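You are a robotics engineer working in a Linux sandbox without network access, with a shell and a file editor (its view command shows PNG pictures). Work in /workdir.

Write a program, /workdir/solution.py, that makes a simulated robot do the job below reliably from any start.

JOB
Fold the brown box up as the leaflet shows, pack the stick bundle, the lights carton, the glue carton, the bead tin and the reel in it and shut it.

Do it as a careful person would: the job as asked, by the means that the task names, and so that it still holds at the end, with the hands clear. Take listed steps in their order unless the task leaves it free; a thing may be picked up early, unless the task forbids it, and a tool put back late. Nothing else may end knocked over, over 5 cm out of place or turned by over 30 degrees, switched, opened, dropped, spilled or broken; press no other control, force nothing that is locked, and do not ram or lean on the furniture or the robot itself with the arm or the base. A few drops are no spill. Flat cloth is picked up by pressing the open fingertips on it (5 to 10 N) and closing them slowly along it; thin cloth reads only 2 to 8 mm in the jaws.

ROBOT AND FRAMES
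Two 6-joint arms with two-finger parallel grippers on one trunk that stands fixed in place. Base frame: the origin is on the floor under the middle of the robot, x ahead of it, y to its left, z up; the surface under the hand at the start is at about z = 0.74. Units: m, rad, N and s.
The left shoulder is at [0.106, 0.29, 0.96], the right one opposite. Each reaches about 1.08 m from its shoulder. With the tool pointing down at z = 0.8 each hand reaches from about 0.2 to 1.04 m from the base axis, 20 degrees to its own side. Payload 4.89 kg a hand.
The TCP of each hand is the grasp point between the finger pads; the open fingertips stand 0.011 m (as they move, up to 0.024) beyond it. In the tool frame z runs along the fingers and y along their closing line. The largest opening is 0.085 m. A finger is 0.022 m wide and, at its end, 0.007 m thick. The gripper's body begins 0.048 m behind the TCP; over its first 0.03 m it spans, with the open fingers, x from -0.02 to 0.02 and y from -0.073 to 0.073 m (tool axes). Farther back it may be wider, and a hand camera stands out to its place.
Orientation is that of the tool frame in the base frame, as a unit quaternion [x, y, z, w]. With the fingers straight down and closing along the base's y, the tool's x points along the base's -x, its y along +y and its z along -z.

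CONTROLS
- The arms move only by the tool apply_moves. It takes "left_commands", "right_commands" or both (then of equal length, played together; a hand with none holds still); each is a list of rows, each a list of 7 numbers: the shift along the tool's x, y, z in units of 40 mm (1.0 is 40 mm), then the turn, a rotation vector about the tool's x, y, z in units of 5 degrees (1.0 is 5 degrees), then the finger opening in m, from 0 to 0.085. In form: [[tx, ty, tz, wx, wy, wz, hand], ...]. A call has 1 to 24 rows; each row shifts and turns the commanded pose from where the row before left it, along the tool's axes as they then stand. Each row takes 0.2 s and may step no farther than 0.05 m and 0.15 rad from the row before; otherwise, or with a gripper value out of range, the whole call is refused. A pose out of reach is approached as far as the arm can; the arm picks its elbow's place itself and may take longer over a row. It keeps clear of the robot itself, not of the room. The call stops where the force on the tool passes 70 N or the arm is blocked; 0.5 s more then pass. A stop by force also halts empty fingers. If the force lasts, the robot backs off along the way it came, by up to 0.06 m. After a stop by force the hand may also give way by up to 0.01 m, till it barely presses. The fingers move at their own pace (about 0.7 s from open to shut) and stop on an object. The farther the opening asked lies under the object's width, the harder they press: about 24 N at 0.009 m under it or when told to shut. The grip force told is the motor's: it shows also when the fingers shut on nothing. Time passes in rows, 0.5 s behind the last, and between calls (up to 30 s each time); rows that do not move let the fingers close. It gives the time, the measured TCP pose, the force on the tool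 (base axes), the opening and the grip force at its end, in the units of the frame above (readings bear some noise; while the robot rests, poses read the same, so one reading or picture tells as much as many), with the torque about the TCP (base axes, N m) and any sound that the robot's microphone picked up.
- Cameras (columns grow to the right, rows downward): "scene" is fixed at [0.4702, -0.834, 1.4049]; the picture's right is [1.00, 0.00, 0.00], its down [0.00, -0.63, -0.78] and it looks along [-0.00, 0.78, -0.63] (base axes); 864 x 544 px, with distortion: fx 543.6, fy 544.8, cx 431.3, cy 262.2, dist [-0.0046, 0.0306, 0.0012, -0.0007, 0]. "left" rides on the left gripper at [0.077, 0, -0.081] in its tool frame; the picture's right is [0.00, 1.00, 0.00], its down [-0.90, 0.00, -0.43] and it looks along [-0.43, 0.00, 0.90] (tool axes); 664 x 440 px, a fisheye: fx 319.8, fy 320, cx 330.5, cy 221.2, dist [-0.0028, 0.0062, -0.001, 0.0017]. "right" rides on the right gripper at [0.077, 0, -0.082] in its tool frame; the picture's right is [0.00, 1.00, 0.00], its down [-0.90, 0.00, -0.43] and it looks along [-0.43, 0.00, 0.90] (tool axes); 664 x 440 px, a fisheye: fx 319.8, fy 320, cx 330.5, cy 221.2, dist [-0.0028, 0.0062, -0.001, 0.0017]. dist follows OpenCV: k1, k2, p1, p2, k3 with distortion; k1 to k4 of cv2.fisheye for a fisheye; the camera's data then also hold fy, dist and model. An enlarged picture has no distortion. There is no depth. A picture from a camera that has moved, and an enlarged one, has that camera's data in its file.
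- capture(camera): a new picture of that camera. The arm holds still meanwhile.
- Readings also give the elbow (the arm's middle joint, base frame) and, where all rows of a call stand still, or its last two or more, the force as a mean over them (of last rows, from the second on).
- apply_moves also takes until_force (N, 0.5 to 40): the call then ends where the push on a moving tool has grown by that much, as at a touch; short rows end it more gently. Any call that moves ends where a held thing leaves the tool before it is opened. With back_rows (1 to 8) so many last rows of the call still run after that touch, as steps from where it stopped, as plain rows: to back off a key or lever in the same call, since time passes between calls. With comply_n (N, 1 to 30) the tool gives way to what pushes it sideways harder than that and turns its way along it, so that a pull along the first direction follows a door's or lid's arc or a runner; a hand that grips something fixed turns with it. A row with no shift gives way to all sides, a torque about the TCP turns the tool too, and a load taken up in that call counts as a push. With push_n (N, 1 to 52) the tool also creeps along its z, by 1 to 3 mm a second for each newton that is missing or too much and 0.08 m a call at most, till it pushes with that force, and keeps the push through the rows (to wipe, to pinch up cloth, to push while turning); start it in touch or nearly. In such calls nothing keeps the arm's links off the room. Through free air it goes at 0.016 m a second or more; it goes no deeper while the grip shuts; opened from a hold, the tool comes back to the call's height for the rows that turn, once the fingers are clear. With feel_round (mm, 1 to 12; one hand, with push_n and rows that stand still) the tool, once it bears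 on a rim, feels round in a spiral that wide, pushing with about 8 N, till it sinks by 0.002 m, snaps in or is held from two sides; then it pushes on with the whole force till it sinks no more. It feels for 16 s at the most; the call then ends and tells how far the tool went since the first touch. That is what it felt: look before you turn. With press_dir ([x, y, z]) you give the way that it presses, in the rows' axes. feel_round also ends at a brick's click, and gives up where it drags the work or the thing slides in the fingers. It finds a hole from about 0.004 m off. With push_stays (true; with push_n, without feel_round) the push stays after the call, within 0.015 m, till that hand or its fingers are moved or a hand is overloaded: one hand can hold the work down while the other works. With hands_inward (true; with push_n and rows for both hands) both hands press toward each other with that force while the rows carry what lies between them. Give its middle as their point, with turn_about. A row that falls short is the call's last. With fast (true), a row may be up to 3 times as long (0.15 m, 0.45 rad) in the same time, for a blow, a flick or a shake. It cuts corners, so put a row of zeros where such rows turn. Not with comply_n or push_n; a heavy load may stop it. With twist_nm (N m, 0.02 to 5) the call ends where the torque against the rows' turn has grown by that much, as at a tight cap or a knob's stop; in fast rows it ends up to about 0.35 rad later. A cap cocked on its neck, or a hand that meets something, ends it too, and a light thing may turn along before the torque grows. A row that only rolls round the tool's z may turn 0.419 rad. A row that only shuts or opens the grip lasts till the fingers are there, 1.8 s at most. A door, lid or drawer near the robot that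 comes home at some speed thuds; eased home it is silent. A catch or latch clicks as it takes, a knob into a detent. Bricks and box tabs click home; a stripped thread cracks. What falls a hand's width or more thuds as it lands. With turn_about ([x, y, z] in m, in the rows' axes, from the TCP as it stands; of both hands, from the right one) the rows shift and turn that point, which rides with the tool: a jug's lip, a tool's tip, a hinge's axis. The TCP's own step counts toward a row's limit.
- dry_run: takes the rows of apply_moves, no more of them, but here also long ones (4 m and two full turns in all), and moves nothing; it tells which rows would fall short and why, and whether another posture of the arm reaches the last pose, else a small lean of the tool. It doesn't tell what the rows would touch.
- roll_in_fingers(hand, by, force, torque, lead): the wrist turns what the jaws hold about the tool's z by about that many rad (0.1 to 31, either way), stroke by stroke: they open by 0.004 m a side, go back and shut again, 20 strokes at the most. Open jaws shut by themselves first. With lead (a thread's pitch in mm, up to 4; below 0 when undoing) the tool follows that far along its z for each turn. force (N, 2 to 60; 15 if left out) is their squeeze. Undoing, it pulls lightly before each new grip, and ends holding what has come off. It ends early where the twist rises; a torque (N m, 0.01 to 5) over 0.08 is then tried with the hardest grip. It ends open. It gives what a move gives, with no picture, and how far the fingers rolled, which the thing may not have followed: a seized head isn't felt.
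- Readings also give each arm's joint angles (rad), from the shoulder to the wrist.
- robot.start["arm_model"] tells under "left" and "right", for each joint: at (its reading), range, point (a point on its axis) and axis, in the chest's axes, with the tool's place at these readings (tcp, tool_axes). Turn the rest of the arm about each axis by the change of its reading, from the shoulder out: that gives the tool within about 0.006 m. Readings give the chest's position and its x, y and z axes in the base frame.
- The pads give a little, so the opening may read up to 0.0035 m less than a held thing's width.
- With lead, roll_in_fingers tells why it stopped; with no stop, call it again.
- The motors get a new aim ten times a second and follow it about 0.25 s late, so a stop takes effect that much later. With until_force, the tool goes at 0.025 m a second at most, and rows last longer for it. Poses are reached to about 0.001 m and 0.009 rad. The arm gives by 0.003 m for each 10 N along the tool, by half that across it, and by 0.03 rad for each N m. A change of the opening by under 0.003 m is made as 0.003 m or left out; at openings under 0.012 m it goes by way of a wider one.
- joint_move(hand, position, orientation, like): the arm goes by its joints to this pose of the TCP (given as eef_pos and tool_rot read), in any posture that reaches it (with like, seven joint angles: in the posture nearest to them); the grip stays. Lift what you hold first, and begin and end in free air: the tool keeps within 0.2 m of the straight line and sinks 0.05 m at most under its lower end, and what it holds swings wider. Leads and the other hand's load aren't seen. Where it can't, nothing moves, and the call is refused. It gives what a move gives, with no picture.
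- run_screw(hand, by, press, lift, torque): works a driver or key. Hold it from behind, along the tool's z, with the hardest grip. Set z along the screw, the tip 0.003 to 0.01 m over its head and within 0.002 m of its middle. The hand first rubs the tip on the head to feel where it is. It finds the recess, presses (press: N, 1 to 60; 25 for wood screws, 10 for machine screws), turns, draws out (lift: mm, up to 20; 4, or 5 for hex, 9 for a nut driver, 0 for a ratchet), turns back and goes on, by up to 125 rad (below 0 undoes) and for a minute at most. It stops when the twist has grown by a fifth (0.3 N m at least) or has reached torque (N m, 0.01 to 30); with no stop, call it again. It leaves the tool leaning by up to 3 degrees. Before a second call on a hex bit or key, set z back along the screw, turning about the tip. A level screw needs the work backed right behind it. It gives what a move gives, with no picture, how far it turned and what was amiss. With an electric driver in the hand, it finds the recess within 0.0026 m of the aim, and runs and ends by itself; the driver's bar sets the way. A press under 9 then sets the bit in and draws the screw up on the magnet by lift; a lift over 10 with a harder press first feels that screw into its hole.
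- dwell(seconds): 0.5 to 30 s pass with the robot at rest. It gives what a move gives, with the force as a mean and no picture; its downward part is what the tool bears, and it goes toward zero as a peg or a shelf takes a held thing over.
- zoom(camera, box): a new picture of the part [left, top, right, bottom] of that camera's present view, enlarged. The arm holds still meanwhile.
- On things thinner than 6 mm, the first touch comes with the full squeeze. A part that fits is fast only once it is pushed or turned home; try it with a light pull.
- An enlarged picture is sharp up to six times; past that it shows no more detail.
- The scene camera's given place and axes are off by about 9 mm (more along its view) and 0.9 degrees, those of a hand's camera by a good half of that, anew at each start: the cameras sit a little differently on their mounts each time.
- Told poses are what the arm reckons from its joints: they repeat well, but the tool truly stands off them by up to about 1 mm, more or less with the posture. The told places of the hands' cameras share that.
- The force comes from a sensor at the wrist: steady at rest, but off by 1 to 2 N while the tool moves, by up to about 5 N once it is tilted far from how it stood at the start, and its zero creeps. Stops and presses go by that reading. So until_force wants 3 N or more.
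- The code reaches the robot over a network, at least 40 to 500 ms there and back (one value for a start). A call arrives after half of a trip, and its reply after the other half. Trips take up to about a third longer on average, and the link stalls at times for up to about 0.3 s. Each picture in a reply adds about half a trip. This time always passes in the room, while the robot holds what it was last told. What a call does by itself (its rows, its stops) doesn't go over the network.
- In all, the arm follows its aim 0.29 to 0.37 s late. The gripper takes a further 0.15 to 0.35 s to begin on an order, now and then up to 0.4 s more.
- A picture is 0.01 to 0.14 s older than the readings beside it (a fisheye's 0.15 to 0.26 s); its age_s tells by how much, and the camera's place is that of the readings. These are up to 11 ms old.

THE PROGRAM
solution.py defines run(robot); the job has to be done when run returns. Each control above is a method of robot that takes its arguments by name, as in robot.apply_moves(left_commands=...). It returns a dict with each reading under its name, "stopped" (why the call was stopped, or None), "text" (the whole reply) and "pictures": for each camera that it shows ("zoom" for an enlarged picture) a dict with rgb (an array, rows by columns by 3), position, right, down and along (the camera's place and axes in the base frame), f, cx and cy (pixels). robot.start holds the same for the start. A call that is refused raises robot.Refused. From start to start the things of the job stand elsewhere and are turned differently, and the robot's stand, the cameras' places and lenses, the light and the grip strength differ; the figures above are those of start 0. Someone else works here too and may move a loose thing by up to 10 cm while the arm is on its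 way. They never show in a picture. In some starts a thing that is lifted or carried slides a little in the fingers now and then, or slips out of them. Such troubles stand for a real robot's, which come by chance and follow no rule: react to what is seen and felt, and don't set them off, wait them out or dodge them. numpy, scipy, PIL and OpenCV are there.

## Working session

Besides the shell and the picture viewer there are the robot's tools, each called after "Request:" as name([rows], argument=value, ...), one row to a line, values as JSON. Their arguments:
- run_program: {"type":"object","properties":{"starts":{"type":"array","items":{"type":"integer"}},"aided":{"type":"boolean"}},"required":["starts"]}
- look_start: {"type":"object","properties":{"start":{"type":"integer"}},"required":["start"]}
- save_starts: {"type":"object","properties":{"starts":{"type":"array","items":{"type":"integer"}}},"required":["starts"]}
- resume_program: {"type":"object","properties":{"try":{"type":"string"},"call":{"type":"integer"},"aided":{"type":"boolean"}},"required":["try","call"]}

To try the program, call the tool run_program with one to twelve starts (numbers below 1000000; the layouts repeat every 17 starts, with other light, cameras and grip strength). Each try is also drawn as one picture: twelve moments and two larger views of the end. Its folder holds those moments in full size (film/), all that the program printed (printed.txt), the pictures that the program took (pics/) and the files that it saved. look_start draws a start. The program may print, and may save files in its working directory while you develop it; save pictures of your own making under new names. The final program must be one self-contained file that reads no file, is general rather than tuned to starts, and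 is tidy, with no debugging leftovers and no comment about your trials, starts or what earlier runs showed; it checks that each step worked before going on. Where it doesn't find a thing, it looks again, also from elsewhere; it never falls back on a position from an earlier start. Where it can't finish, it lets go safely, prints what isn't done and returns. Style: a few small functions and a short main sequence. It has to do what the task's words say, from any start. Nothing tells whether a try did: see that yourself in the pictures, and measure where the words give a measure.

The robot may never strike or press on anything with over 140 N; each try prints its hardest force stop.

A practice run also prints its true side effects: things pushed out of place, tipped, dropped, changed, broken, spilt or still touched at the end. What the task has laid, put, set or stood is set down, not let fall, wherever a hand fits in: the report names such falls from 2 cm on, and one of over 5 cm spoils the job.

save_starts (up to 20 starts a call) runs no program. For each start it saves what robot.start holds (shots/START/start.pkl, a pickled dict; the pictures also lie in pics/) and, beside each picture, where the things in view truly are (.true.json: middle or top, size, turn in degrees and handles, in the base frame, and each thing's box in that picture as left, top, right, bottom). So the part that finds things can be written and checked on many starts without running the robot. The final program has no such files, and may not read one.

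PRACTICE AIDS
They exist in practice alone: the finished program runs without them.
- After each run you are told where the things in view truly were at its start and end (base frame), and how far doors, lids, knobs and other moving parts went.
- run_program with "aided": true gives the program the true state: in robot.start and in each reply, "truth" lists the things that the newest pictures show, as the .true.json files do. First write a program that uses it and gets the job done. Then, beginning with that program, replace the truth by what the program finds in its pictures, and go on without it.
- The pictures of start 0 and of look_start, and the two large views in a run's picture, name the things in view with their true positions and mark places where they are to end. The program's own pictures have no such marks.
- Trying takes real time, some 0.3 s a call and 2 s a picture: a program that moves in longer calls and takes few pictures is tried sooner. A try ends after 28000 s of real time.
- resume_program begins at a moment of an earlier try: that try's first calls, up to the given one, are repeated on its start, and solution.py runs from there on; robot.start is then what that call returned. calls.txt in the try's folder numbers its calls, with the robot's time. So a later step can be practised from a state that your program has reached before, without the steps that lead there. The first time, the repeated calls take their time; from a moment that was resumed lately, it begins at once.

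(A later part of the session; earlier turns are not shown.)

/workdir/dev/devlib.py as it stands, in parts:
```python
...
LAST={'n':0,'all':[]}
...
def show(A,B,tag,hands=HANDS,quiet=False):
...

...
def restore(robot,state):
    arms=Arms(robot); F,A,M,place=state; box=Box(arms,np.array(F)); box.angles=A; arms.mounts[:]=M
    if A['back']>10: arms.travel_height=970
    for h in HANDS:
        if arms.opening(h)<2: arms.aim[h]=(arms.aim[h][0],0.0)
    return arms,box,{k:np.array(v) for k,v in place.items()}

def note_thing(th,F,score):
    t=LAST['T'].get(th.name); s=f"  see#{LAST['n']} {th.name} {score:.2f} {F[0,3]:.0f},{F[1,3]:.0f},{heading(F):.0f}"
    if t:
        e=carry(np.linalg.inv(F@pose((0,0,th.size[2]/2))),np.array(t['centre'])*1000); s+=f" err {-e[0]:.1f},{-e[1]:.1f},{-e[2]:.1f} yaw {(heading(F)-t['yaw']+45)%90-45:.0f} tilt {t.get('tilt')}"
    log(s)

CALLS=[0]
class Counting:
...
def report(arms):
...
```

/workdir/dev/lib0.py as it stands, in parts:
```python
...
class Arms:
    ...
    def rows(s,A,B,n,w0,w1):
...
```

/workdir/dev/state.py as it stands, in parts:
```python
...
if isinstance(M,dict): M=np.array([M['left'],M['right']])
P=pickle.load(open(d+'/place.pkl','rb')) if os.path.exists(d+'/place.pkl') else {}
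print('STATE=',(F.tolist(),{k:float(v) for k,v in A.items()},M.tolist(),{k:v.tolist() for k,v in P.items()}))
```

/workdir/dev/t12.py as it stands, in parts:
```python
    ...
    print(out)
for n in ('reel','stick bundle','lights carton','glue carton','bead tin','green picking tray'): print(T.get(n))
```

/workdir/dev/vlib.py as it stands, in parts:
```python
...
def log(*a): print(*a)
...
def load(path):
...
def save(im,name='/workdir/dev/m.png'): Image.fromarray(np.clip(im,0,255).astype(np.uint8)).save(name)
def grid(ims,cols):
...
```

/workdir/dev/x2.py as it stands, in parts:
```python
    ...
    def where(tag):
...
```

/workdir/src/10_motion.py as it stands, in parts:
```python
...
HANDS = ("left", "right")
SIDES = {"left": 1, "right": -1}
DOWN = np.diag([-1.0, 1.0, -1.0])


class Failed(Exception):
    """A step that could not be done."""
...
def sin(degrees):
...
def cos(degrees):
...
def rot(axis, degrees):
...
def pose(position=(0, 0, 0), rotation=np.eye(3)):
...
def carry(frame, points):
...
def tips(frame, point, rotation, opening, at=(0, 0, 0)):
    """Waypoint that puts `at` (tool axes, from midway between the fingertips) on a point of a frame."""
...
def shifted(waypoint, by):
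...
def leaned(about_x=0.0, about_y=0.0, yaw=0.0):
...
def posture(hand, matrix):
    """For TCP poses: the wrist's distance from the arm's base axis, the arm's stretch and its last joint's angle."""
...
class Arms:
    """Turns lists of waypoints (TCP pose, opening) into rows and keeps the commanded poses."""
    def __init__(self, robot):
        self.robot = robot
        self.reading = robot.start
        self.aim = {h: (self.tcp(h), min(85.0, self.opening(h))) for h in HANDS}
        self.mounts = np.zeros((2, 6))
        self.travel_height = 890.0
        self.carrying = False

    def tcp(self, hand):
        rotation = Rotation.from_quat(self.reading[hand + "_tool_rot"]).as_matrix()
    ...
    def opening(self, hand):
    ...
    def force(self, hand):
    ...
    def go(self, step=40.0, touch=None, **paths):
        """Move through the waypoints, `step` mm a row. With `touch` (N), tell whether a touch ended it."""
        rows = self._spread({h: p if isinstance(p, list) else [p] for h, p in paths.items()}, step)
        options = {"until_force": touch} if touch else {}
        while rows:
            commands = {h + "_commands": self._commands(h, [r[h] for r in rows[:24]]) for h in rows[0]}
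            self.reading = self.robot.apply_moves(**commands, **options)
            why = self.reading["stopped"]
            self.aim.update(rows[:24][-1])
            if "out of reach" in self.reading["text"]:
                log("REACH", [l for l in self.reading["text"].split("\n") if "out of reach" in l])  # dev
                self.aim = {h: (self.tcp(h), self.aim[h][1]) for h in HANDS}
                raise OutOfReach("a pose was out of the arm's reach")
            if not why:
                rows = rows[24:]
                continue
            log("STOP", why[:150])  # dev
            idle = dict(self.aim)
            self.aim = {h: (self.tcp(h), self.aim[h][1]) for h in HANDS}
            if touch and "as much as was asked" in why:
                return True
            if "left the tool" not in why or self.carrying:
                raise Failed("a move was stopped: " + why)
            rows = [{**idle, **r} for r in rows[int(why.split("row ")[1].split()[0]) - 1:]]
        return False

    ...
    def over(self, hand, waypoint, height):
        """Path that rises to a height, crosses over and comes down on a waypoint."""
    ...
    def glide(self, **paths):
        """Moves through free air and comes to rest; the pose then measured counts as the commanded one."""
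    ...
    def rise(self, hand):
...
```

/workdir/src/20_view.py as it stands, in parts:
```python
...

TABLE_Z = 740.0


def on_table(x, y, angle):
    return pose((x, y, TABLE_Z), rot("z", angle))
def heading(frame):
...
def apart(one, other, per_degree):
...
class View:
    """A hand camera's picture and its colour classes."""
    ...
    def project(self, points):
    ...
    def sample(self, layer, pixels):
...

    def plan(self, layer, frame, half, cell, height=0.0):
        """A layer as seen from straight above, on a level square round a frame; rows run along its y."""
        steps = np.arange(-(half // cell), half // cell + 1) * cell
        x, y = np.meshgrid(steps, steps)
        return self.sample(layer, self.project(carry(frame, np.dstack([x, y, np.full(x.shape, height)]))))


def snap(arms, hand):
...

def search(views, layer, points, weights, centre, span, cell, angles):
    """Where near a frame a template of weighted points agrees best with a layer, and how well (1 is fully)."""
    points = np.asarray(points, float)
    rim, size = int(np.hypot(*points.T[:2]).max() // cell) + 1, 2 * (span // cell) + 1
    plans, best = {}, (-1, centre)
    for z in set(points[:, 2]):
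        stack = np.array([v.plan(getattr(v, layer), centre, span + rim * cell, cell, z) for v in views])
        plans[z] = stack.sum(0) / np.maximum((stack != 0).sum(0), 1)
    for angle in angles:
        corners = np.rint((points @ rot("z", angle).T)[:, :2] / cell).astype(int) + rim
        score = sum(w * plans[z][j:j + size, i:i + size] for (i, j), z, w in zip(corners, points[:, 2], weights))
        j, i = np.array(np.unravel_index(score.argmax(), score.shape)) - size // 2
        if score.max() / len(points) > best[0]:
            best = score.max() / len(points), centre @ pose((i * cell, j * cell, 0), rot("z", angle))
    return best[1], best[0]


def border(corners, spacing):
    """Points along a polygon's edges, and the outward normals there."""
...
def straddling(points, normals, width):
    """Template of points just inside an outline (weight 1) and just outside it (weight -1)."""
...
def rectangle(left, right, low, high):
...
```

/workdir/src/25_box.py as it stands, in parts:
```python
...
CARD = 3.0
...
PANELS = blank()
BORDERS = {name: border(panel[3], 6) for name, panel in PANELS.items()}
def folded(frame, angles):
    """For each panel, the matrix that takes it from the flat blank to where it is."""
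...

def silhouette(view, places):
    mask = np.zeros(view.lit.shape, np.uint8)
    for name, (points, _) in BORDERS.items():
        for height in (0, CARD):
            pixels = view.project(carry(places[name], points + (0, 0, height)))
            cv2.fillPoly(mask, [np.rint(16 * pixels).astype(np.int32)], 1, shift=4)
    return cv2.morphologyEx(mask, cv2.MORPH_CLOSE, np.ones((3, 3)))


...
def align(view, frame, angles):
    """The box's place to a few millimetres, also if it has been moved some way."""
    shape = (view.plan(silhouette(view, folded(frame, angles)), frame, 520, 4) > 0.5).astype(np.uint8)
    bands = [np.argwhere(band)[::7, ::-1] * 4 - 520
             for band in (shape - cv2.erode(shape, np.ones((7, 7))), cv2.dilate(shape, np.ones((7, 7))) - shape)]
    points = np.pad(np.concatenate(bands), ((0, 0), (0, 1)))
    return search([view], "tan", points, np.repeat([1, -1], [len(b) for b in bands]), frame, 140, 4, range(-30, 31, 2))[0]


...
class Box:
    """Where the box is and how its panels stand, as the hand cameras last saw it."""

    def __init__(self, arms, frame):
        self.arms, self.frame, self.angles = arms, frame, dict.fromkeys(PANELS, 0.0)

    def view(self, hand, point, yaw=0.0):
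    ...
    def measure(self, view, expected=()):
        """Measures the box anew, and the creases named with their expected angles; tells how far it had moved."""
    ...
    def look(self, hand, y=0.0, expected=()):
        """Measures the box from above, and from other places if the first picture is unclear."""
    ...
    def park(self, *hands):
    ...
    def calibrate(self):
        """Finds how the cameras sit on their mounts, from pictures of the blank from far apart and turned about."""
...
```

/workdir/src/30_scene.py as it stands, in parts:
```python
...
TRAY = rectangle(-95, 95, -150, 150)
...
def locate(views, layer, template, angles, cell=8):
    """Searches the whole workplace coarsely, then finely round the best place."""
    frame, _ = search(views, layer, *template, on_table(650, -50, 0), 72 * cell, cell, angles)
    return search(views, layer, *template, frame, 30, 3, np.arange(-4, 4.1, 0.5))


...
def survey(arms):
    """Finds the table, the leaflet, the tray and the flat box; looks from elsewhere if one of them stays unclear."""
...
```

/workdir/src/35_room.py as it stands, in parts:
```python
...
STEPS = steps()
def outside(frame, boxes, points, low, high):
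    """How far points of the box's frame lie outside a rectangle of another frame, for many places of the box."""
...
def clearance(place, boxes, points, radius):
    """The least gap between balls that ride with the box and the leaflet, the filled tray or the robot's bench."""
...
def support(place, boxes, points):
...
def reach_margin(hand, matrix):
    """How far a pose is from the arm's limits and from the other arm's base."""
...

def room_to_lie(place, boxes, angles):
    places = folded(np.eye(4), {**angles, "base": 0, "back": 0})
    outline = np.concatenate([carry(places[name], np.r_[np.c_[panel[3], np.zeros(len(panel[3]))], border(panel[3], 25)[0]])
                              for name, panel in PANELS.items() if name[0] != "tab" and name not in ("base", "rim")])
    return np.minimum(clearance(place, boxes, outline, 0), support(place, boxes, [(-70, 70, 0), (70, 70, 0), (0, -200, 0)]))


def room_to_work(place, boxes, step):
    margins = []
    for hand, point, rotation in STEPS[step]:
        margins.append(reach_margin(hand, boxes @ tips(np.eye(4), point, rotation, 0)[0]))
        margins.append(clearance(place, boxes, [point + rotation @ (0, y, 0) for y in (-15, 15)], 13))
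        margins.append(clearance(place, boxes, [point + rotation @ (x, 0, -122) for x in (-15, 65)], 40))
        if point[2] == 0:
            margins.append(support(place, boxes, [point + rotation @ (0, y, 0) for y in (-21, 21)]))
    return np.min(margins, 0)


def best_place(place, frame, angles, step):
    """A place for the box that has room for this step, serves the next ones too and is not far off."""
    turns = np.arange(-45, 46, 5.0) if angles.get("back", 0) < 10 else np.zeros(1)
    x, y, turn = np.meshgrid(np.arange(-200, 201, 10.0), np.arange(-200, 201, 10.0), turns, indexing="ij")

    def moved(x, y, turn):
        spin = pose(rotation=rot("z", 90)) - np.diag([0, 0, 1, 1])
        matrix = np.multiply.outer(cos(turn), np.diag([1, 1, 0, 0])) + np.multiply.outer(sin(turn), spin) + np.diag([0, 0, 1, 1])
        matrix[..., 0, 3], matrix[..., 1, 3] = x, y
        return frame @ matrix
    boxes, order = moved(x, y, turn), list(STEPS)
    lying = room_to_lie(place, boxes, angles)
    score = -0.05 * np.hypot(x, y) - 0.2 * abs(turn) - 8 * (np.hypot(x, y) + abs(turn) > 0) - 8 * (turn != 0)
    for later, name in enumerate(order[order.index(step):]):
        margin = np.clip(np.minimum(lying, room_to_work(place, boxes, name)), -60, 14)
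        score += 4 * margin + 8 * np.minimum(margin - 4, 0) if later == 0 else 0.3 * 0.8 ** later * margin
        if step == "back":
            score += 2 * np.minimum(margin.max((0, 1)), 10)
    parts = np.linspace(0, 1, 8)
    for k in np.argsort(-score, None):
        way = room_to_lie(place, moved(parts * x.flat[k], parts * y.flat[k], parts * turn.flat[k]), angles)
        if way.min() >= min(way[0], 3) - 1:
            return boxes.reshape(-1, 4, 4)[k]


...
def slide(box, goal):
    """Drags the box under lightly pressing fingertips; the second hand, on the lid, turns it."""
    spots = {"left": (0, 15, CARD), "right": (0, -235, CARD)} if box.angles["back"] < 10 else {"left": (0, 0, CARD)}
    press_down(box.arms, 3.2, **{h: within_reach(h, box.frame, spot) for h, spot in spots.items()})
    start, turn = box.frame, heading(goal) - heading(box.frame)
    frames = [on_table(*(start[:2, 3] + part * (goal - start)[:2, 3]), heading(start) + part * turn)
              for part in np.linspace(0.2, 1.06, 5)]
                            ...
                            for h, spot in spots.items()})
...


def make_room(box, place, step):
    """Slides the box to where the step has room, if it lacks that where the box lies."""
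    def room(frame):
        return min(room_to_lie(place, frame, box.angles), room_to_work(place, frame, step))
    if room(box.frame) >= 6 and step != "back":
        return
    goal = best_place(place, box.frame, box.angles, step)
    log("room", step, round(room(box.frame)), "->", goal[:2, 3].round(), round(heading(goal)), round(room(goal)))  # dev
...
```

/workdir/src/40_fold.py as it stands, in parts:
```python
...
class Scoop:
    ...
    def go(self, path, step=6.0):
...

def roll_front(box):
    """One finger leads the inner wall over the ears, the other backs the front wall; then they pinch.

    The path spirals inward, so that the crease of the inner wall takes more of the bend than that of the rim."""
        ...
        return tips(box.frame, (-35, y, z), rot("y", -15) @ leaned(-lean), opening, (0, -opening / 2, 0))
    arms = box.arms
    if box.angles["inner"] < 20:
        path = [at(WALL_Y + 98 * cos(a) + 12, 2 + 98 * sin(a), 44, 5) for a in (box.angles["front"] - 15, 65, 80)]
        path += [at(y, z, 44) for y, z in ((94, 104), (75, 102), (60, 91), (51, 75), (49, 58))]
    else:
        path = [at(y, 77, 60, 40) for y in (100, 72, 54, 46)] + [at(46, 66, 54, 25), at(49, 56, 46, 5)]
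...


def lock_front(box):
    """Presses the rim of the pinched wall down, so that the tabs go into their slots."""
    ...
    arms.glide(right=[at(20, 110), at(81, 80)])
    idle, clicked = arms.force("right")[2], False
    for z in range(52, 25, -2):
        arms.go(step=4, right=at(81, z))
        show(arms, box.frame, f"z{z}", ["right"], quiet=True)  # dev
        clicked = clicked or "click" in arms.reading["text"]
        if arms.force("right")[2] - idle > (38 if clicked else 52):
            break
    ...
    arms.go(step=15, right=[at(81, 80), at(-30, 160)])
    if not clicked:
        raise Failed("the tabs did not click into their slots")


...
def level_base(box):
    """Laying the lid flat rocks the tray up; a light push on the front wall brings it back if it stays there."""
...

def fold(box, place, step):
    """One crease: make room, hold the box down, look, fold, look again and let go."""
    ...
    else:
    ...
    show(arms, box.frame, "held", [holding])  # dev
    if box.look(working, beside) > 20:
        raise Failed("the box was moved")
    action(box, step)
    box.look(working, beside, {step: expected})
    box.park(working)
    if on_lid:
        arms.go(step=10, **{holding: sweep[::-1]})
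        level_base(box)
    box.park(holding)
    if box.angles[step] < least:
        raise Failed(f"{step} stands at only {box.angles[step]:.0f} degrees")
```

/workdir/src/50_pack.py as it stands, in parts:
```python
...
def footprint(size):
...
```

View /workdir/dev/m.png

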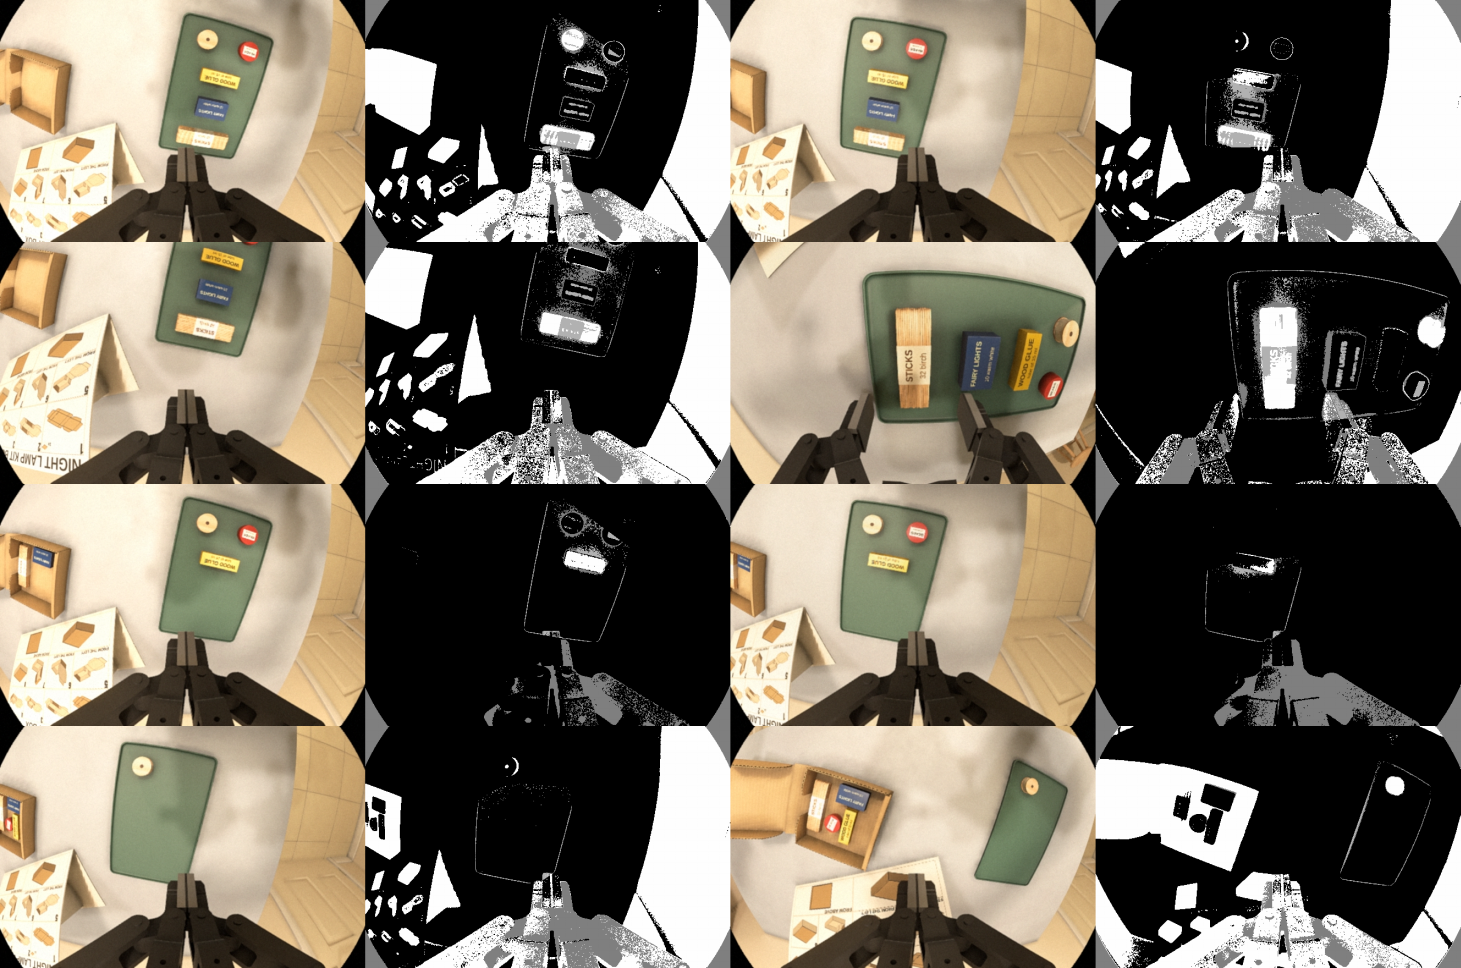

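```bash
cd /workdir && cat > dev/data.py <<'E'
exec(open('/workdir/dev/vlib.py').read())
import os
SIZES={'stick bundle':(113,33,20),'lights carton':(64,38,20),'glue carton':(76,24,19),'bead tin':(39,39,19),'reel':(36,36,20)}
def tframe(t,h): return pose(np.array(t['centre'])*1000-(0,0,h/2),rot('z',t['yaw']))
def dataset(runs=('042','043')):
    for s in range(37):
        for f in glob.glob(f'/workdir/shots/{s}/pics/*left.png')+glob.glob(f'/workdir/shots/{s}/*left.png'):
            j=json.load(open(f[:-4]+'.true.json')); j=j if isinstance(j,list) else j.get('things',j)
            yield f,{t['name']:t for t in j},np.zeros((2,6))
    for r in runs:
        for d in sorted(glob.glob(f'/workdir/runs/{r}_*')):
            T=pickle.load(open(d+'/truths.pkl','rb')); P=[p for p in sorted(glob.glob(d+'/pics/*.png'),key=lambda p:int(os.path.basename(p).split('_')[0])) if '/000_' not in p]
            L=sorted(glob.glob(d+'/look*.pkl'),key=os.path.getmtime); L=sorted(L,key=lambda p:int(p.split('look')[-1][:-4]))
            M=pickle.load(open(L[-1],'rb'))[4]
            for k,(f,t) in enumerate(zip(P,T)):
                if k>40 and 'left' in f: yield f,t,M
E
cat > dev/t19.py <<'E'
exec(open('/workdir/dev/data.py').read())
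out={n:[] for n in list(SIZES)+['tray','finger']}; W=[]
for f,T,M in dataset():
    V=View(load(f),'left',M); rgb=cv2.GaussianBlur(V.rgb,None,0.8); b=rgb.max(2)
    grey=(abs(V.warmth-0.16)<0.2)&(abs(V.greenness+0.04)<0.09)&(b>90)&(b<250)
    white=np.median(rgb[grey],0); W.append((*white,grey.mean()))
    for n,t in T.items():
        if n in SIZES:
            s=SIZES[n]; P=np.r_[border(footprint(np.array(s)-12),3)[0]]+(0,0,s[2]); px=V.project(carry(tframe(t,s[2]),P))[None]
            c=np.stack([V.sample(rgb[...,k],px)[0] for k in range(3)],1); c=c[c.max(1)>45]
            out[n].append(c/white)
    if 'green picking tray' in T:
        P=border(rectangle(-135,135,-80,80),8)[0]; px=V.project(carry(tframe(T['green picking tray'],2),P))[None]
        c=np.stack([V.sample(rgb[...,k],px)[0] for k in range(3)],1); out['tray'].append(c[c.max(1)>45]/white)
W=np.array(W); print(len(W),np.percentile(np.c_[np.log(W[:,0]/W[:,2]),np.log(W[:,1]/W[:,0]),W[:,0],W[:,3]],[0,5,50,95,100],axis=0))
ims=[]
for n,v in out.items():
    if not v: continue
    c=np.concatenate(v); m=c.max(1); x=(c[:,0]-c[:,1])/m; y=(c[:,1]-c[:,2])/m
    H=np.histogram2d(-y,x,bins=200,range=[[-0.8,0.6],[-0.6,0.8]])[0]; im=np.dstack([255-np.clip(70*np.log1p(H),0,255)]*3).astype(np.uint8); im=cv2.resize(im,(420,420),interpolation=0)
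    for v_ in np.arange(-0.4,0.81,0.2):
        k=int((v_+0.6)*300); cv2.line(im,(k,0),(k,420),(255,150,150) if abs(v_)<1e-6 else (200,220,255)); cv2.line(im,(0,420-k),(420,420-k),(255,150,150) if abs(v_)<1e-6 else (200,220,255))
    cv2.putText(im,n+f' b {np.percentile(m,5):.2f}-{np.percentile(m,95):.2f}',(5,410),0,0.6,(0,0,0),2); ims.append(im)
save(grid(ims,3))
E
ls shots/0 shots/0/pics 2>/dev/null | head -20; python3 dev/t19.py
```

```text
shots/0:
pics
start.pkl

shots/0/pics:
000_left.json
000_left.png
000_left.true.json
000_right.json
000_right.png
000_right.true.json
000_scene.json
000_scene.png
000_scene.true.json
189 [[  0.07  -0.1  122.05   0.13]
 [  0.11  -0.09 135.27   0.23]
 [  0.17  -0.05 211.17   0.4 ]
 [  0.23  -0.01 229.63   0.51]
 [  0.28  -0.   239.24   0.62]]
```

View /workdir/dev/m.png

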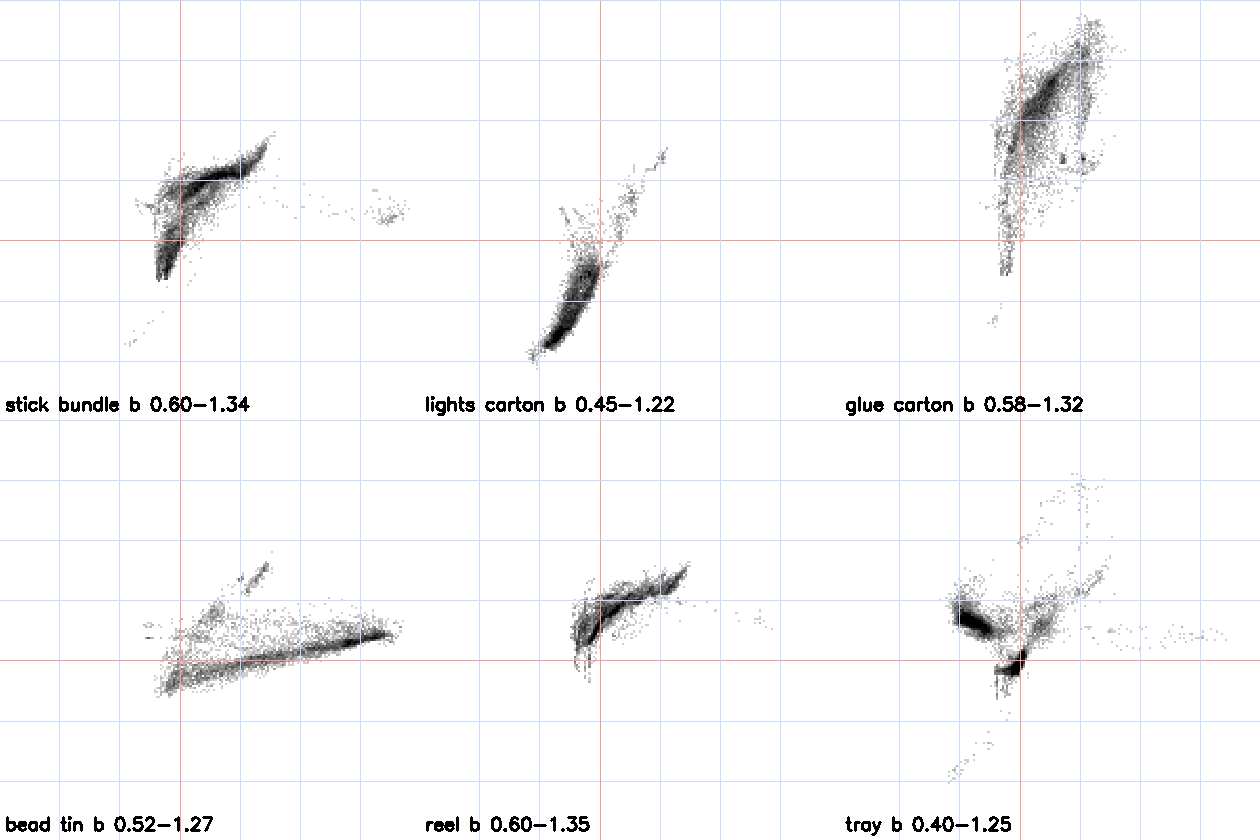

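```bash
cd /workdir && cp -r src dev/src_run043 && python3 - <<'E'
p='src/20_view.py'; s=open(p).read()
s=s.replace('''def search(views, layer, points, weights, centre, span, cell, angles):
    """Where near a frame a template of weighted points agrees best with a layer, and how well (1 is fully)."""''','''def search(layers, points, weights, centre, span, cell, angles):
    """Where near a frame a template of weighted points agrees best with a layer of each view, and how well (1 is fully)."""''')
s=s.replace("[v.plan(getattr(v, layer), centre, span + rim * cell, cell, z) for v in views]","[view.plan(layer, centre, span + rim * cell, cell, z) for view, layer in layers.items()]")
s=s.replace('''    def plan(self''','''    def hull(self, points):
        """How much of each pixel the convex hull of some points covers."""
        corners = cv2.convexHull(np.rint(16 * self.project(points)).astype(np.int32))
        return cv2.fillConvexPoly(np.zeros(self.lit.shape, np.uint8), corners, 255, cv2.LINE_AA, 4) / np.float32(255)

    def plan(self''')
open(p,'w').write(s)

p='src/25_box.py'; s=open(p).read()
s=s.replace('''def silhouette(view, places):
    mask = np.zeros(view.lit.shape, np.uint8)
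    for name, (points, _) in BORDERS.items():
        for height in (0, CARD):
            pixels = view.project(carry(places[name], points + (0, 0, height)))''','''def silhouette(view, places, names=PANELS):
    mask = np.zeros(view.lit.shape, np.uint8)
    for name in names:
        for height in (0, CARD):
            pixels = view.project(carry(places[name], BORDERS[name][0] + (0, 0, height)))''')
s=s.replace('search([view], "tan", points,','search({view: view.tan}, points,')
s=s.replace('''    def __init__(self, arms, frame):
        self.arms, self.frame, self.angles = arms, frame, dict.fromkeys(PANELS, 0.0)
''','''    def __init__(self, arms, place):
        self.arms, self.place = arms, place
        self.frame, self.angles = place["box"], dict.fromkeys(PANELS, 0.0)
''')
open(p,'w').write(s)

p='src/10_motion.py'; s=open(p).read()
s=s.replace('''        self.carrying = False

    def tcp''','''        self.reserve = 0.0
        self.carrying = self.clicked = False

    def tcp''')
s=s.replace('''            self.aim.update(rows[:24][-1])
''','''            self.aim.update(rows[:24][-1])
            self.clicked |= "click" in self.reading["text"]
''')
s+='''
    def let_go(self):
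        """Sets down what is carried, opens fingers that grip and lifts the hands clear."""
        if self.carrying:
            self.carrying = False
            self.go(touch=4, left=shifted(self.aim["left"], (0, 0, TABLE_Z + 26 - self.aim["left"][0][2, 3])))
        for hand in HANDS:
            if self.opening(hand) > self.aim[hand][1] + 2:
                self.go(**{hand: [(self.aim[hand][0], self.opening(hand) + 12)] * 3})
        for hand in HANDS:
            self.rise(hand)
'''
s=s.replace('DOWN = np.diag([-1.0, 1.0, -1.0])\n','DOWN = np.diag([-1.0, 1.0, -1.0])\nTABLE_Z = 740.0\n')
open(p,'w').write(s)
p='src/20_view.py'; s=open(p).read()
s=s.replace('TABLE_Z = 740.0\n\n\n',''); open(p,'w').write(s)

p='src/30_scene.py'; s=open(p).read()
s=s.replace('''    frame, _ = search(views, layer, *template, on_table(650, -50, 0), 72 * cell, cell, angles)
    return search(views, layer, *template,''','''    layers = {view: getattr(view, layer) for view in views}
    frame, _ = search(layers, *template, on_table(650, -50, 0), 72 * cell, cell, angles)
    return search(layers, *template,''')
open(p,'w').write(s)

p='src/35_room.py'; s=open(p).read()
s=s.replace('''def room_to_lie(place, boxes, angles):
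    places = folded(np.eye(4), {**angles, "base": 0, "back": 0})''','''def room_to_lie(box, boxes):
    places = folded(np.eye(4), {**box.angles, "base": 0, "back": 0})''')
s=s.replace('''    return np.minimum(clearance(place, boxes, outline, 0), support(place, boxes, [(-70, 70, 0), (70, 70, 0), (0, -200, 0)]))''','''    feet = (-70, 70, 0), (70, 70, 0), (0, -200, 0)
    return np.minimum(clearance(box.place, boxes, outline, 0), support(box.place, boxes, feet))''')
s=s.replace('''def room_to_work(place, boxes, step):
    margins = []
''','''def room_to_work(box, boxes, step):
    margins, place = [], box.place
''')
s=s.replace("boxes @ tips(np.eye(4), point, rotation, 0)[0]))","boxes @ tips(np.eye(4), point, rotation, 0)[0]) - box.arms.reserve)")
s=s.replace('def best_place(place, frame, angles, step):','def best_place(box, step):')
s=s.replace('if angles.get("back", 0) < 10','if box.angles["back"] < 10').replace('return frame @ matrix','return box.frame @ matrix')
s=s.replace('room_to_lie(place, boxes, angles)','room_to_lie(box, boxes)').replace('room_to_work(place, boxes, name)','room_to_work(box, boxes, name)')
s=s.replace('room_to_lie(place, moved(parts * x.flat[k], parts * y.flat[k], parts * turn.flat[k]), angles)','room_to_lie(box, moved(parts * x.flat[k], parts * y.flat[k], parts * turn.flat[k]))')
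s=s.replace('else {"left": (0, 0, CARD)}','else {"left": (-12, -19, CARD)}')
s=s.replace('def make_room(box, place, step):','def make_room(box, step, least=6):')
s=s.replace('min(room_to_lie(place, frame, box.angles), room_to_work(place, frame, step))','min(room_to_lie(box, frame), room_to_work(box, frame, step))')
s=s.replace('if room(box.frame) >= 6 and','if room(box.frame) >= least and').replace('best_place(place, box.frame, box.angles, step)','best_place(box, step)')
open(p,'w').write(s)

p='src/40_fold.py'; s=open(p).read()
a=s.index('def roll_front(box):'); b=s.index('    arms = box.arms\n    if box.angles["inner"] < 20')
s=s[:a]+'''def astride(box, y, z, opening, lean=0.0):
    """Waypoint with the fingers on either side of the front wall, given by the tip of the inner one."""
    return tips(box.frame, (-35, y, z), rot("y", -15) @ leaned(-lean), opening, (0, -opening / 2, 0))


def roll_front(box):
    """One finger leads the inner wall over the ears, the other backs the front wall; then they pinch.

    The path spirals inward, so that the crease of the inner wall takes more of the bend than that of the rim."""
'''+s[b:].replace('    arms = box.arms\n    if box.angles["inner"] < 20','    arms, at = box.arms, partial(astride, box)\n    if box.angles["inner"] < 20',1)
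s=s.replace('''    idle, clicked = arms.force("right")[2], False
''','''    idle = arms.force("right")[2]
''').replace('''        clicked = clicked or "click" in arms.reading["text"]
''','').replace('(38 if clicked else 52)','(38 if arms.clicked else 52)').replace('''    if not clicked:
        raise Failed("the tabs did not click into their slots")
''','')
s=s.replace('''    roll_front(box)
    lock_front(box)
''','''    box.arms.clicked = False
    try:
        roll_front(box)
        lock_front(box)
    finally:
        if not box.arms.clicked:  # a wall that springs back would cling to the fingers
            box.arms.go(step=5, left=astride(box, 14, 40, 85))
''')
s=s.replace('def fold(box, place, step):','def fold(box, step):').replace('make_room(box, place, step)','make_room(box, step)')
a=s.index('    if box.look(working, beside) > 20:'); b=s.index('    if box.angles[step] < least:')
s=s[:a]+'''    try:
        if box.look(working, beside) > 20:
            raise Failed("the box was moved")
        action(box, step)
        box.look(working, beside, {step: expected})
    finally:
        box.park(working)
        if on_lid:
            arms.go(step=10, **{holding: sweep[::-1]})
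            level_base(box)
        box.park(holding)
'''+s[b:]
open(p,'w').write(s)

p='src/60_shut.py'; s=open(p).read()
s=s.replace('''    arms = box.arms
    box.look("left", 60)
''','''    arms = box.arms
    make_room(box, "finish", least=-10)
    box.park("right")
    box.look("left", 60)
''')
open(p,'w').write(s)
E
cat > src/50_pack.py <<'E'


# ---------------------------------------------------------------- packing

THINGS = {  # colour, size (the jaws close along its y), place and turn in the box
    "stick bundle": ("wood", (113, 33, 20), (0, -60, 0)),
    "lights carton": ("blue", (38, 64, 20), (-45, 10, 0)),
    "glue carton": ("yellow", (76, 24, 19), (20, 16.5, 0)),
    "bead tin": ("red", (39, 39, 19), (22, -19.5, 90)),
    "reel": ("wood", (36, 36, 20), (20, 51, 90))}
HOVER = pose((0, 0, -70))


def colour_layer(view, colour, box):
    """1 where a thing of that colour may lie, -1 where not, 0 where the picture cannot tell.

    What is much paler than the tray or the box's bottom is wood, a label or glare."""
    redness, yellowness, bright = -view.greenness, view.warmth + view.greenness, view.rgb.max(2)
    classes = {"blue": yellowness < -0.06, "red": redness - 0.6 * yellowness > 0.25,
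               "green": (redness < -0.05) & (yellowness < 0.45), "yellow": yellowness - 1.5 * redness > 0.38,
               "wood": view.warmth > 0.38}
    kind = np.select(list(classes.values()), list(classes), "white")
    plain, places = np.isin(kind, ("wood", "white")), folded(box.frame, box.angles)
    walls = silhouette(view, places, list(PANELS)[1:]) > 0
    bottom = (silhouette(view, places, ["base"]) > 0) & ~walls
    tray = view.hull(carry(box.place["tray"], border(0.9 * np.array(TRAY), 30)[0])) > 0
    layer = np.where(kind == colour, 1.0, -1.0)
    layer[(bright < 45) | plain & (bright < 0.45 * np.percentile(bright, 90))] = 0
    if colour == "wood":
        stand = [(x, y, z) for y in range(-220, 221, 55) for x, z in ((-10, 0), (75, 140), (150, 270), (200, 0))]
        layer[walls | (view.hull(carry(box.place["leaflet"], stand)) > 0)], layer[bottom] = 0, -1
    for ground, factor in ((tray, 1.5), (bottom, 1.3)):
        if ground.any():
            layer[ground & plain & (bright > factor * np.median(bright[ground]))] = 1 if colour == "wood" else 0.4
    return layer.astype(np.float32)


class Thing:
    """One of the things to be packed, and where the left hand's camera last saw it."""

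    def __init__(self, name, box, things):
        self.name, self.box, self.arms, self.things = name, box, box.arms, things
        self.colour, self.size, self.spot = THINGS[name]
        self.round = self.size[0] == self.size[1]
        self.frame, self.packed = None, False

    def footprint(self):
        x, y = self.size[0] / 2, self.size[1] / 2
        return [(x * cos(a), y * sin(a)) for a in range(0, 360, 15)] if self.round else rectangle(-x, x, -y, y)

    def mask(self, view, frame):
        points = np.r_[border(self.footprint(), 12)[0], np.pad(self.footprint(), ((0, 0), (0, 1)))]
        return view.hull(carry(frame, np.r_[points, points + (0, 0, self.size[2])]))

    def layer(self, view):
        """Its colour in a view, less the things that come before it in the list."""
        layer = colour_layer(view, self.colour, self.box)
        for other in self.things[:self.things.index(self)]:
            if other.frame is not None:
                layer = np.minimum(layer, 1 - other.mask(view, other.frame))
        return layer

    def refine(self, layers, frame):
        """Shifts and turns the thing's outline till it covers most of its colour."""
        layers = {view: cv2.GaussianBlur(layer, None, 1.5) for view, layer in layers.items()}

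        def moved(x):
            return frame @ pose((*x[:2], 0), rot("z", 0 if self.round else x[2]))

        def misfit(x):
            return -sum((layer * self.mask(view, moved(x))).sum() for view, layer in layers.items())
        options = {"initial_simplex": 4 * np.eye(4, 3, -1), "xatol": 0.1, "fatol": 2}
        return moved(minimize(misfit, np.zeros(3), method="Nelder-Mead", options=options).x)

    def sight(self, views, centre):
        """Searches the views round a frame; tells whether the thing is there."""
        layers = {view: self.layer(view) for view in views}
        points, weights = straddling(*border(self.footprint(), 8), 6)
        turns = [0] if self.round else range(-90, 90, 6)
        frame, score = search(layers, points + (0, 0, 0.7 * self.size[2]), weights, centre, 220, 4, turns)
        if score > 0.55:
            self.frame = self.refine(layers, frame)
        note_thing(self, self.frame if score > 0.55 else None, score)  # dev
        return score > 0.55

    def sight_all(self, views, centre):
        """Places all things that are still to be packed; tells whether this one was seen."""
        return self in [thing for thing in self.things if not thing.packed and thing.sight(views, centre)]

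    def find(self):
        """Looks over the tray first, then all round; each time from two places, because of glare."""
        tray, box = self.box.place["tray"][:2, 3], self.box.frame[:2, 3]
        for centre in (tray, box, (tray + box) / 2, tray - (120, 0), tray + (0, 150), tray + (120, 0), box - (150, 0)):
            frame, views = on_table(*centre, 0) @ pose((0, 0, CARD)), []
            for y in (-60, 60):
                self.arms.hover(frame, left=(10, y, 280))
                views.append(snap(self.arms, "left"))
            if self.sight_all(views, frame):
                return
        raise Failed(f"the {self.name} was not to be seen")

    def is_before_fingers(self):
        view = snap(self.arms, "left")
        layer = self.layer(view)
        seen = self.refine({view: layer}, self.frame)
        inside = layer[(self.mask(view, seen) > 0.5) & (layer != 0)]
        note_thing(self, seen, (inside == 1).mean(), "at")  # dev
        return apart(self.frame, seen, 0.5) < 8 and (inside == 1).sum() > 0.25 * len(inside)

    def obstacles(self, leeway=0):
        """Points on the outlines of the other things and, with some leeway, on the box's walls."""
        outlines = [(t.frame, t.footprint()) for t in self.things if t is not self and t.frame is not None]
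        outlines += [(self.box.frame, rectangle(-82 - d, 82 + d, -84 - d, 84 + d)) for d in {-leeway, leeway}]
        return np.concatenate([carry(frame, border(corners, 6)[0]) for frame, corners in outlines])

    def jaw_room(self, matrix, obstacles):
        half = np.array([11, self.size[1] / 2 + 21])
        return outside(matrix, np.eye(4), obstacles, -half, half).min()

    def grasp(self, frame, turns, obstacles=((0, 0, 0),)):
        """The TCP pose round the thing, lying at a frame, that has most room and that the arm reaches best."""
        def ease(matrix):
            camera = carry(matrix, [(-15, 0, -98), (65, 0, -98)]) - (0, 0, TABLE_Z)
            return (min(reach_margin("left", matrix), clearance(self.box.place, np.eye(4), camera, 40),
                        4 * self.jaw_room(matrix, obstacles), 40)
                    - 0.1 * abs(posture("left", matrix)[2] - posture("left", self.arms.aim["left"][0])[2]))
        return max((tips(frame, (0, 0, 5), leaned(yaw=turn), self.size[1])[0] for turn in turns), key=ease)

    def hover(self, grip, opening):
        self.arms.glide(left=self.arms.over("left", (grip @ HOVER, opening), (grip @ HOVER)[2, 3]))

    def nudge(self, turns):
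        """Drags the thing by its top to the nearest place where the jaws have room."""
        arms, half, obstacles = self.arms, np.array(self.size[:2]) / 2, self.obstacles(16)
        solid = np.r_[self.obstacles(), carry(self.box.place["tray"], border(0.96 * np.array(TRAY), 6)[0])]

        def merit(shift):
            frames = [pose(part * shift) @ self.frame for part in (0, 0.5, 1)]
            gaps = [outside(frame, np.eye(4), solid, -half, half).min() for frame in frames]
            return (min(self.jaw_room(self.grasp(frames[-1], turns, obstacles), obstacles), 10)
                    - 0.1 * np.linalg.norm(shift) + 3 * min(0, min(gaps) - min(gaps[0], 3)))
        shift = max((r * np.array([cos(a), sin(a), 0]) for r in (12, 24, 36, 50) for a in range(0, 360, 20)), key=merit)
        log("  nudge", shift, merit(shift))  # dev
        top = tips(pose(self.frame[:3, 3]), (0, 0, self.size[2]), arms.aim["left"][0][:3, :3], 0)
        arms.glide(left=[shifted(top, (0, 0, 40))] * 3)
        if arms.go(touch=4, left=shifted(top, (0, 0, -10))):
            arms.go(step=5, left=[shifted(arms.aim["left"], by + (0, 0, -2)) for by in (0 * shift, 1.1 * shift)])
            self.frame = pose(shift) @ self.frame

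    def approach(self):
        """Hovers over the thing and looks again, until it lies still and free; returns the pose to grip it in."""
        turns = range(0, 360, 30 if self.round else 180)
        for _ in range(6):
            before = self.frame
            self.hover(self.grasp(before, turns, self.obstacles(16)), min(self.size[1] + 30, 85))
            self.sight_all([snap(self.arms, "left")], before)
            grip = self.grasp(self.frame, turns, self.obstacles(16))
            if apart(before, self.frame, 0.5) < 20:
                if self.jaw_room(grip, self.obstacles(16)) > 0:
                    break
                self.nudge(turns)
        return grip

    def pick(self):
        """Takes the thing and lifts it; returns the pose it was gripped in and how far it sits off the fingers' middle."""
        arms, width, grip = self.arms, self.size[1], self.approach()
        arms.glide(left=[(grip @ pose((0, 0, -45)), width + 18)])
        arms.go(touch=5, left=(grip, width + 18))
        if arms.tcp("left")[2, 3] - grip[2, 3] > 6 or not self.is_before_fingers():
            raise Failed(f"the {self.name} was no longer where it had been seen")
        arms.go(left=[(arms.aim["left"][0], 0)] * 3)
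        show(arms, self.frame, "grip", ["left"])  # dev
        if not self.is_held():
            raise Failed(f"the {self.name} is not between the fingers")
        arms.carrying = True
        arms.go(step=20, left=[(grip @ HOVER, 0)] * 3)
        frame, view = arms.tcp("left") @ np.linalg.inv(tips(np.eye(4), (0, 0, 5), DOWN, width)[0]), snap(arms, "left")
        seen = self.refine({view: self.layer(view)}, frame)
        note_thing(self, seen, 0, "held")  # dev
        return grip, (np.linalg.inv(seen) @ frame)[0, 3]

    def is_held(self):
        return abs(self.arms.opening("left") - self.size[1] + 1) < 4

    def lower(self, grip):
        """Lowers the thing on a pose; tells whether it came to rest there."""
        touched = self.arms.go(touch=4, left=(grip @ pose((0, 0, 6)), 0))
        show(self.arms, self.frame, "set", ["left"])  # dev
        return touched and self.arms.tcp("left")[2, 3] - grip[2, 3] < 16 and self.is_held()

    def release(self):
        self.arms.carrying = False
        opened = self.arms.aim["left"][0], self.size[1] + 7
        self.arms.go(step=15, left=[opened] * 4 + [shifted(opened, (0, 0, 90))])

    def put(self, offset):
        """Carries the thing over its place, looks at the box once more and lowers the thing; tells whether it rests there."""
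        for _ in range(3):
            self.frame = self.box.frame @ pose((*self.spot[:2], CARD), rot("z", self.spot[2]))
            goal = self.grasp(self.frame, (0, 180)) @ pose((-offset, 0, 0))
            self.hover(goal, 0)
            if (self.box.measure(snap(self.arms, "right")) or 0) < 4:
                break
        return self.lower(goal)


def pack(box, thing):
    """Sets a thing in its place in the box, or back where it lay if it does not get there."""
    thing.find()
    try:
        grip, offset = thing.pick()
        thing.packed = thing.put(offset)
        if not thing.packed and thing.is_held():
            thing.hover(grip, 0)
            thing.lower(grip)
    finally:
        box.arms.carrying &= thing.is_held()
    thing.release()
    if not thing.packed:
        raise Failed(f"the {thing.name} did not come to rest on the bottom of the box")
E
cat > src/70_main.py <<'E'


# ---------------------------------------------------------------- the job

def persist(box, what, task, *args):
    """Tries a step a few times; after a failure the hands draw back and the box is looked at anew."""
    box.arms.reserve = 0.0
    for attempt in range(5):
        try:
            log("==", what, box.arms.reading["time_s"], "call", CALLS[0])  # dev
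            if attempt:
                box.arms.let_go()
                box.park(*HANDS)
                box.look("right")
                box.park("right")
            return task(box, *args)
        except Failed as failure:
            why = failure
            log("FAILED", why)  # dev
            box.arms.reserve += 20 * isinstance(failure, OutOfReach)
    raise Failed(f"{what}, and all that follows ({why})")


def get_ready(box):
    box.park(*HANDS)
    box.look("right")
    make_room(box, ("side", 1))
    box.park("right")
    box.calibrate()


def fold_pack_and_shut(arms):
    box, things = Box(arms, survey(arms)), []
    pickle.dump(box.place, open("place.pkl", "wb"))  # dev
    things += [Thing(name, box, things) for name in THINGS]
    persist(box, "measuring the box", get_ready)
    for step in list(STEPS)[:-1]:
        persist(box, f"folding {step}", fold, step)
    persist(box, "making room", make_room, "finish")
    box.park("right")
    for thing in things:
        persist(box, f"packing the {thing.name}", pack, thing)
    persist(box, "shutting the lid", shut)


def run(robot):
    robot = Counting(robot)  # dev
    arms = Arms(robot)
    try:
        fold_pack_and_shut(arms)
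    except (Failed, robot.Refused) as why:
        print("Not done:", why)
        log("END", why)  # dev
        with suppress(Failed, robot.Refused):
            arms.let_go()
    report(arms)  # dev
E
python3 - <<'E'
p='/workdir/dev/devlib.py'; s=open(p).read()
s=s.replace("box=Box(arms,np.array(F)); box.angles=A","box=Box(arms,{k:np.array(v) for k,v in place.items()}); box.frame=np.array(F); box.angles=A")
s=s.replace("return arms,box,{k:np.array(v) for k,v in place.items()}","return arms,box,box.place")
a=s.index('def note_thing'); b=s.index('CALLS=[0]')
s=s[:a]+'''def note_thing(th,F,score,tag='see'):
    t=LAST['T'].get(th.name); first=th is [x for x in th.things if not x.packed][0]
    if F is None:
        if first: log(f"  not seen #{LAST['n']} {th.name} {score:.2f}",t and (np.array(t['centre'])*1000,t.get('tilt')))
        return
    s=f"  {tag}#{LAST['n']} {th.name} {score:.2f} {F[0,3]:.0f},{F[1,3]:.0f},{heading(F):.0f}"; e=[0]
    if t:
        e=carry(np.linalg.inv(F@pose((0,0,th.size[2]/2))),np.array(t['centre'])*1000); s+=f" err {-e[0]:.1f},{-e[1]:.1f},{-e[2]:.1f} yaw {(heading(F)-t['yaw']+45)%90-45:.0f} tilt {t.get('tilt')}"
    if first or np.abs(e).max()>7: log(s if first else s.replace('see#','other#'))

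'''+s[b:]
open(p,'w').write(s)
E
cat > dev/t20.py <<'E'
exec(open('/workdir/dev/data.py').read())
import types
def note_thing(th,F,score,tag=''): th.score=score
S={n:[] for n in THINGS}; cache={}
for f,T,M in dataset():
    if 'green picking tray' not in T: continue
    V=View(load(f),'left',M); A=types.SimpleNamespace(); 
    if 'shots' in f:
        l=pickle.load(open('/workdir/dev/layouts2.pkl','rb'))[int(f.split('/')[3])%17]; l['leaflet']=l['leaf']; box=Box(A,l)
    else:
        d=os.path.dirname(os.path.dirname(f)); box=Box(A,pickle.load(open(d+'/place.pkl','rb')))
        L=sorted(glob.glob(d+'/look*.pkl'),key=lambda p:int(p.split('look')[-1][:-4])); _,_,box.frame,box.angles,_=pickle.load(open(L[-4],'rb'))
    if V.told[2,3]<950: continue
    things=[]; things+=[Thing(n,box,things) for n in THINGS]; c=pose((0,0,3))@box.place['tray']
    for th in things:
        th.refine=lambda l,fr: fr; th.sight([V],c); t=T.get(th.name)
        on=t is not None and np.linalg.norm(np.array(t['centre'][:2])*1000-c[:2,3])<170 and t['centre'][2]<0.76
        if t is not None and not on: 
            if np.linalg.norm(np.array(t['centre'][:2])*1000-c[:2,3])<330: th.frame=tframe(t,20)@pose(rotation=rot('z',90*(th.name[0]=='l'))); continue
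        e=np.linalg.norm(th.frame[:2,3]-np.array(t['centre'][:2])*1000) if t and th.frame is not None else -1
        S[th.name].append((on,round(float(th.score),2),round(e),f[9:].replace('pics/','')))
for n,v in S.items():
    on=sorted(x[1:] for x in v if x[0]); off=sorted((x[1:] for x in v if not x[0]),reverse=True)
    print(n,len(on),np.percentile([x[0] for x in on],[0,5,25,50]),on[:4],'WRONG',[x for x in on if x[1]>14],'off',off[:2])
E
python3 dev/t20.py
```

```text
stick bundle 50 [0.45 0.48 0.73 0.9 ] [(0.45, -1, 'runs/043_start0/503_left.png'), (0.47, -1, 'shots/31/000_left.png'), (0.48, -1, 'runs/043_start0/506_left.png'), (0.48, -1, 'shots/3/000_left.png')] WRONG [(0.55, 141, 'shots/25/000_left.png')] off [(0.53, -1, 'runs/042_start10/438_left.png'), (0.52, -1, 'runs/043_start5/496_left.png')]
lights carton 58 [0.17 0.39 0.61 0.76] [(0.17, -1, 'shots/23/000_left.png'), (0.37, -1, 'shots/20/000_left.png'), (0.38, -1, 'shots/19/000_left.png'), (0.39, -1, 'shots/5/000_left.png')] WRONG [] off [(0.48, -1, 'runs/042_start10/462_left.png'), (0.4, -1, 'runs/043_start0/562_left.png')]
glue carton 67 [0.23 0.36 0.68 0.74] [(0.23, -1, 'shots/23/000_left.png'), (0.33, -1, 'shots/22/000_left.png'), (0.33, -1, 'shots/6/000_left.png'), (0.34, -1, 'shots/12/000_left.png')] WRONG [(0.65, 18, 'shots/28/000_left.png')] off [(0.44, -1, 'runs/043_start5/547_left.png'), (0.44, -1, 'runs/043_start5/523_left.png')]
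bead tin 75 [0.17 0.38 0.68 0.73] [(0.17, -1, 'shots/23/000_left.png'), (0.31, -1, 'shots/6/000_left.png'), (0.37, -1, 'runs/043_start0/515_left.png'), (0.37, -1, 'shots/12/000_left.png')] WRONG [(0.56, 78, 'runs/043_start0/500_left.png'), (0.6, 78, 'runs/043_start0/572_left.png'), (0.66, 126, 'shots/2/000_left.png'), (0.69, 86, 'shots/20/000_left.png'), (0.7, 82, 'runs/043_start0/493_left.png'), (0.7, 82, 'runs/043_start0/542_left.png'), (0.7, 82, 'runs/043_start0/565_left.png'), (0.7, 95, 'shots/27/000_left.png')] off [(0.7, 497, 'runs/043_start5/547_left.png'), (0.7, 437, 'runs/043_start0/619_left.png')]
reel 84 [0.36 0.47 0.67 0.94] [(0.36, -1, 'shots/22/000_left.png'), (0.36, -1, 'shots/6/000_left.png'), (0.39, -1, 'shots/5/000_left.png'), (0.4, -1, 'runs/043_start0/515_left.png')] WRONG [(0.7, 78, 'shots/27/000_left.png')] off []
```

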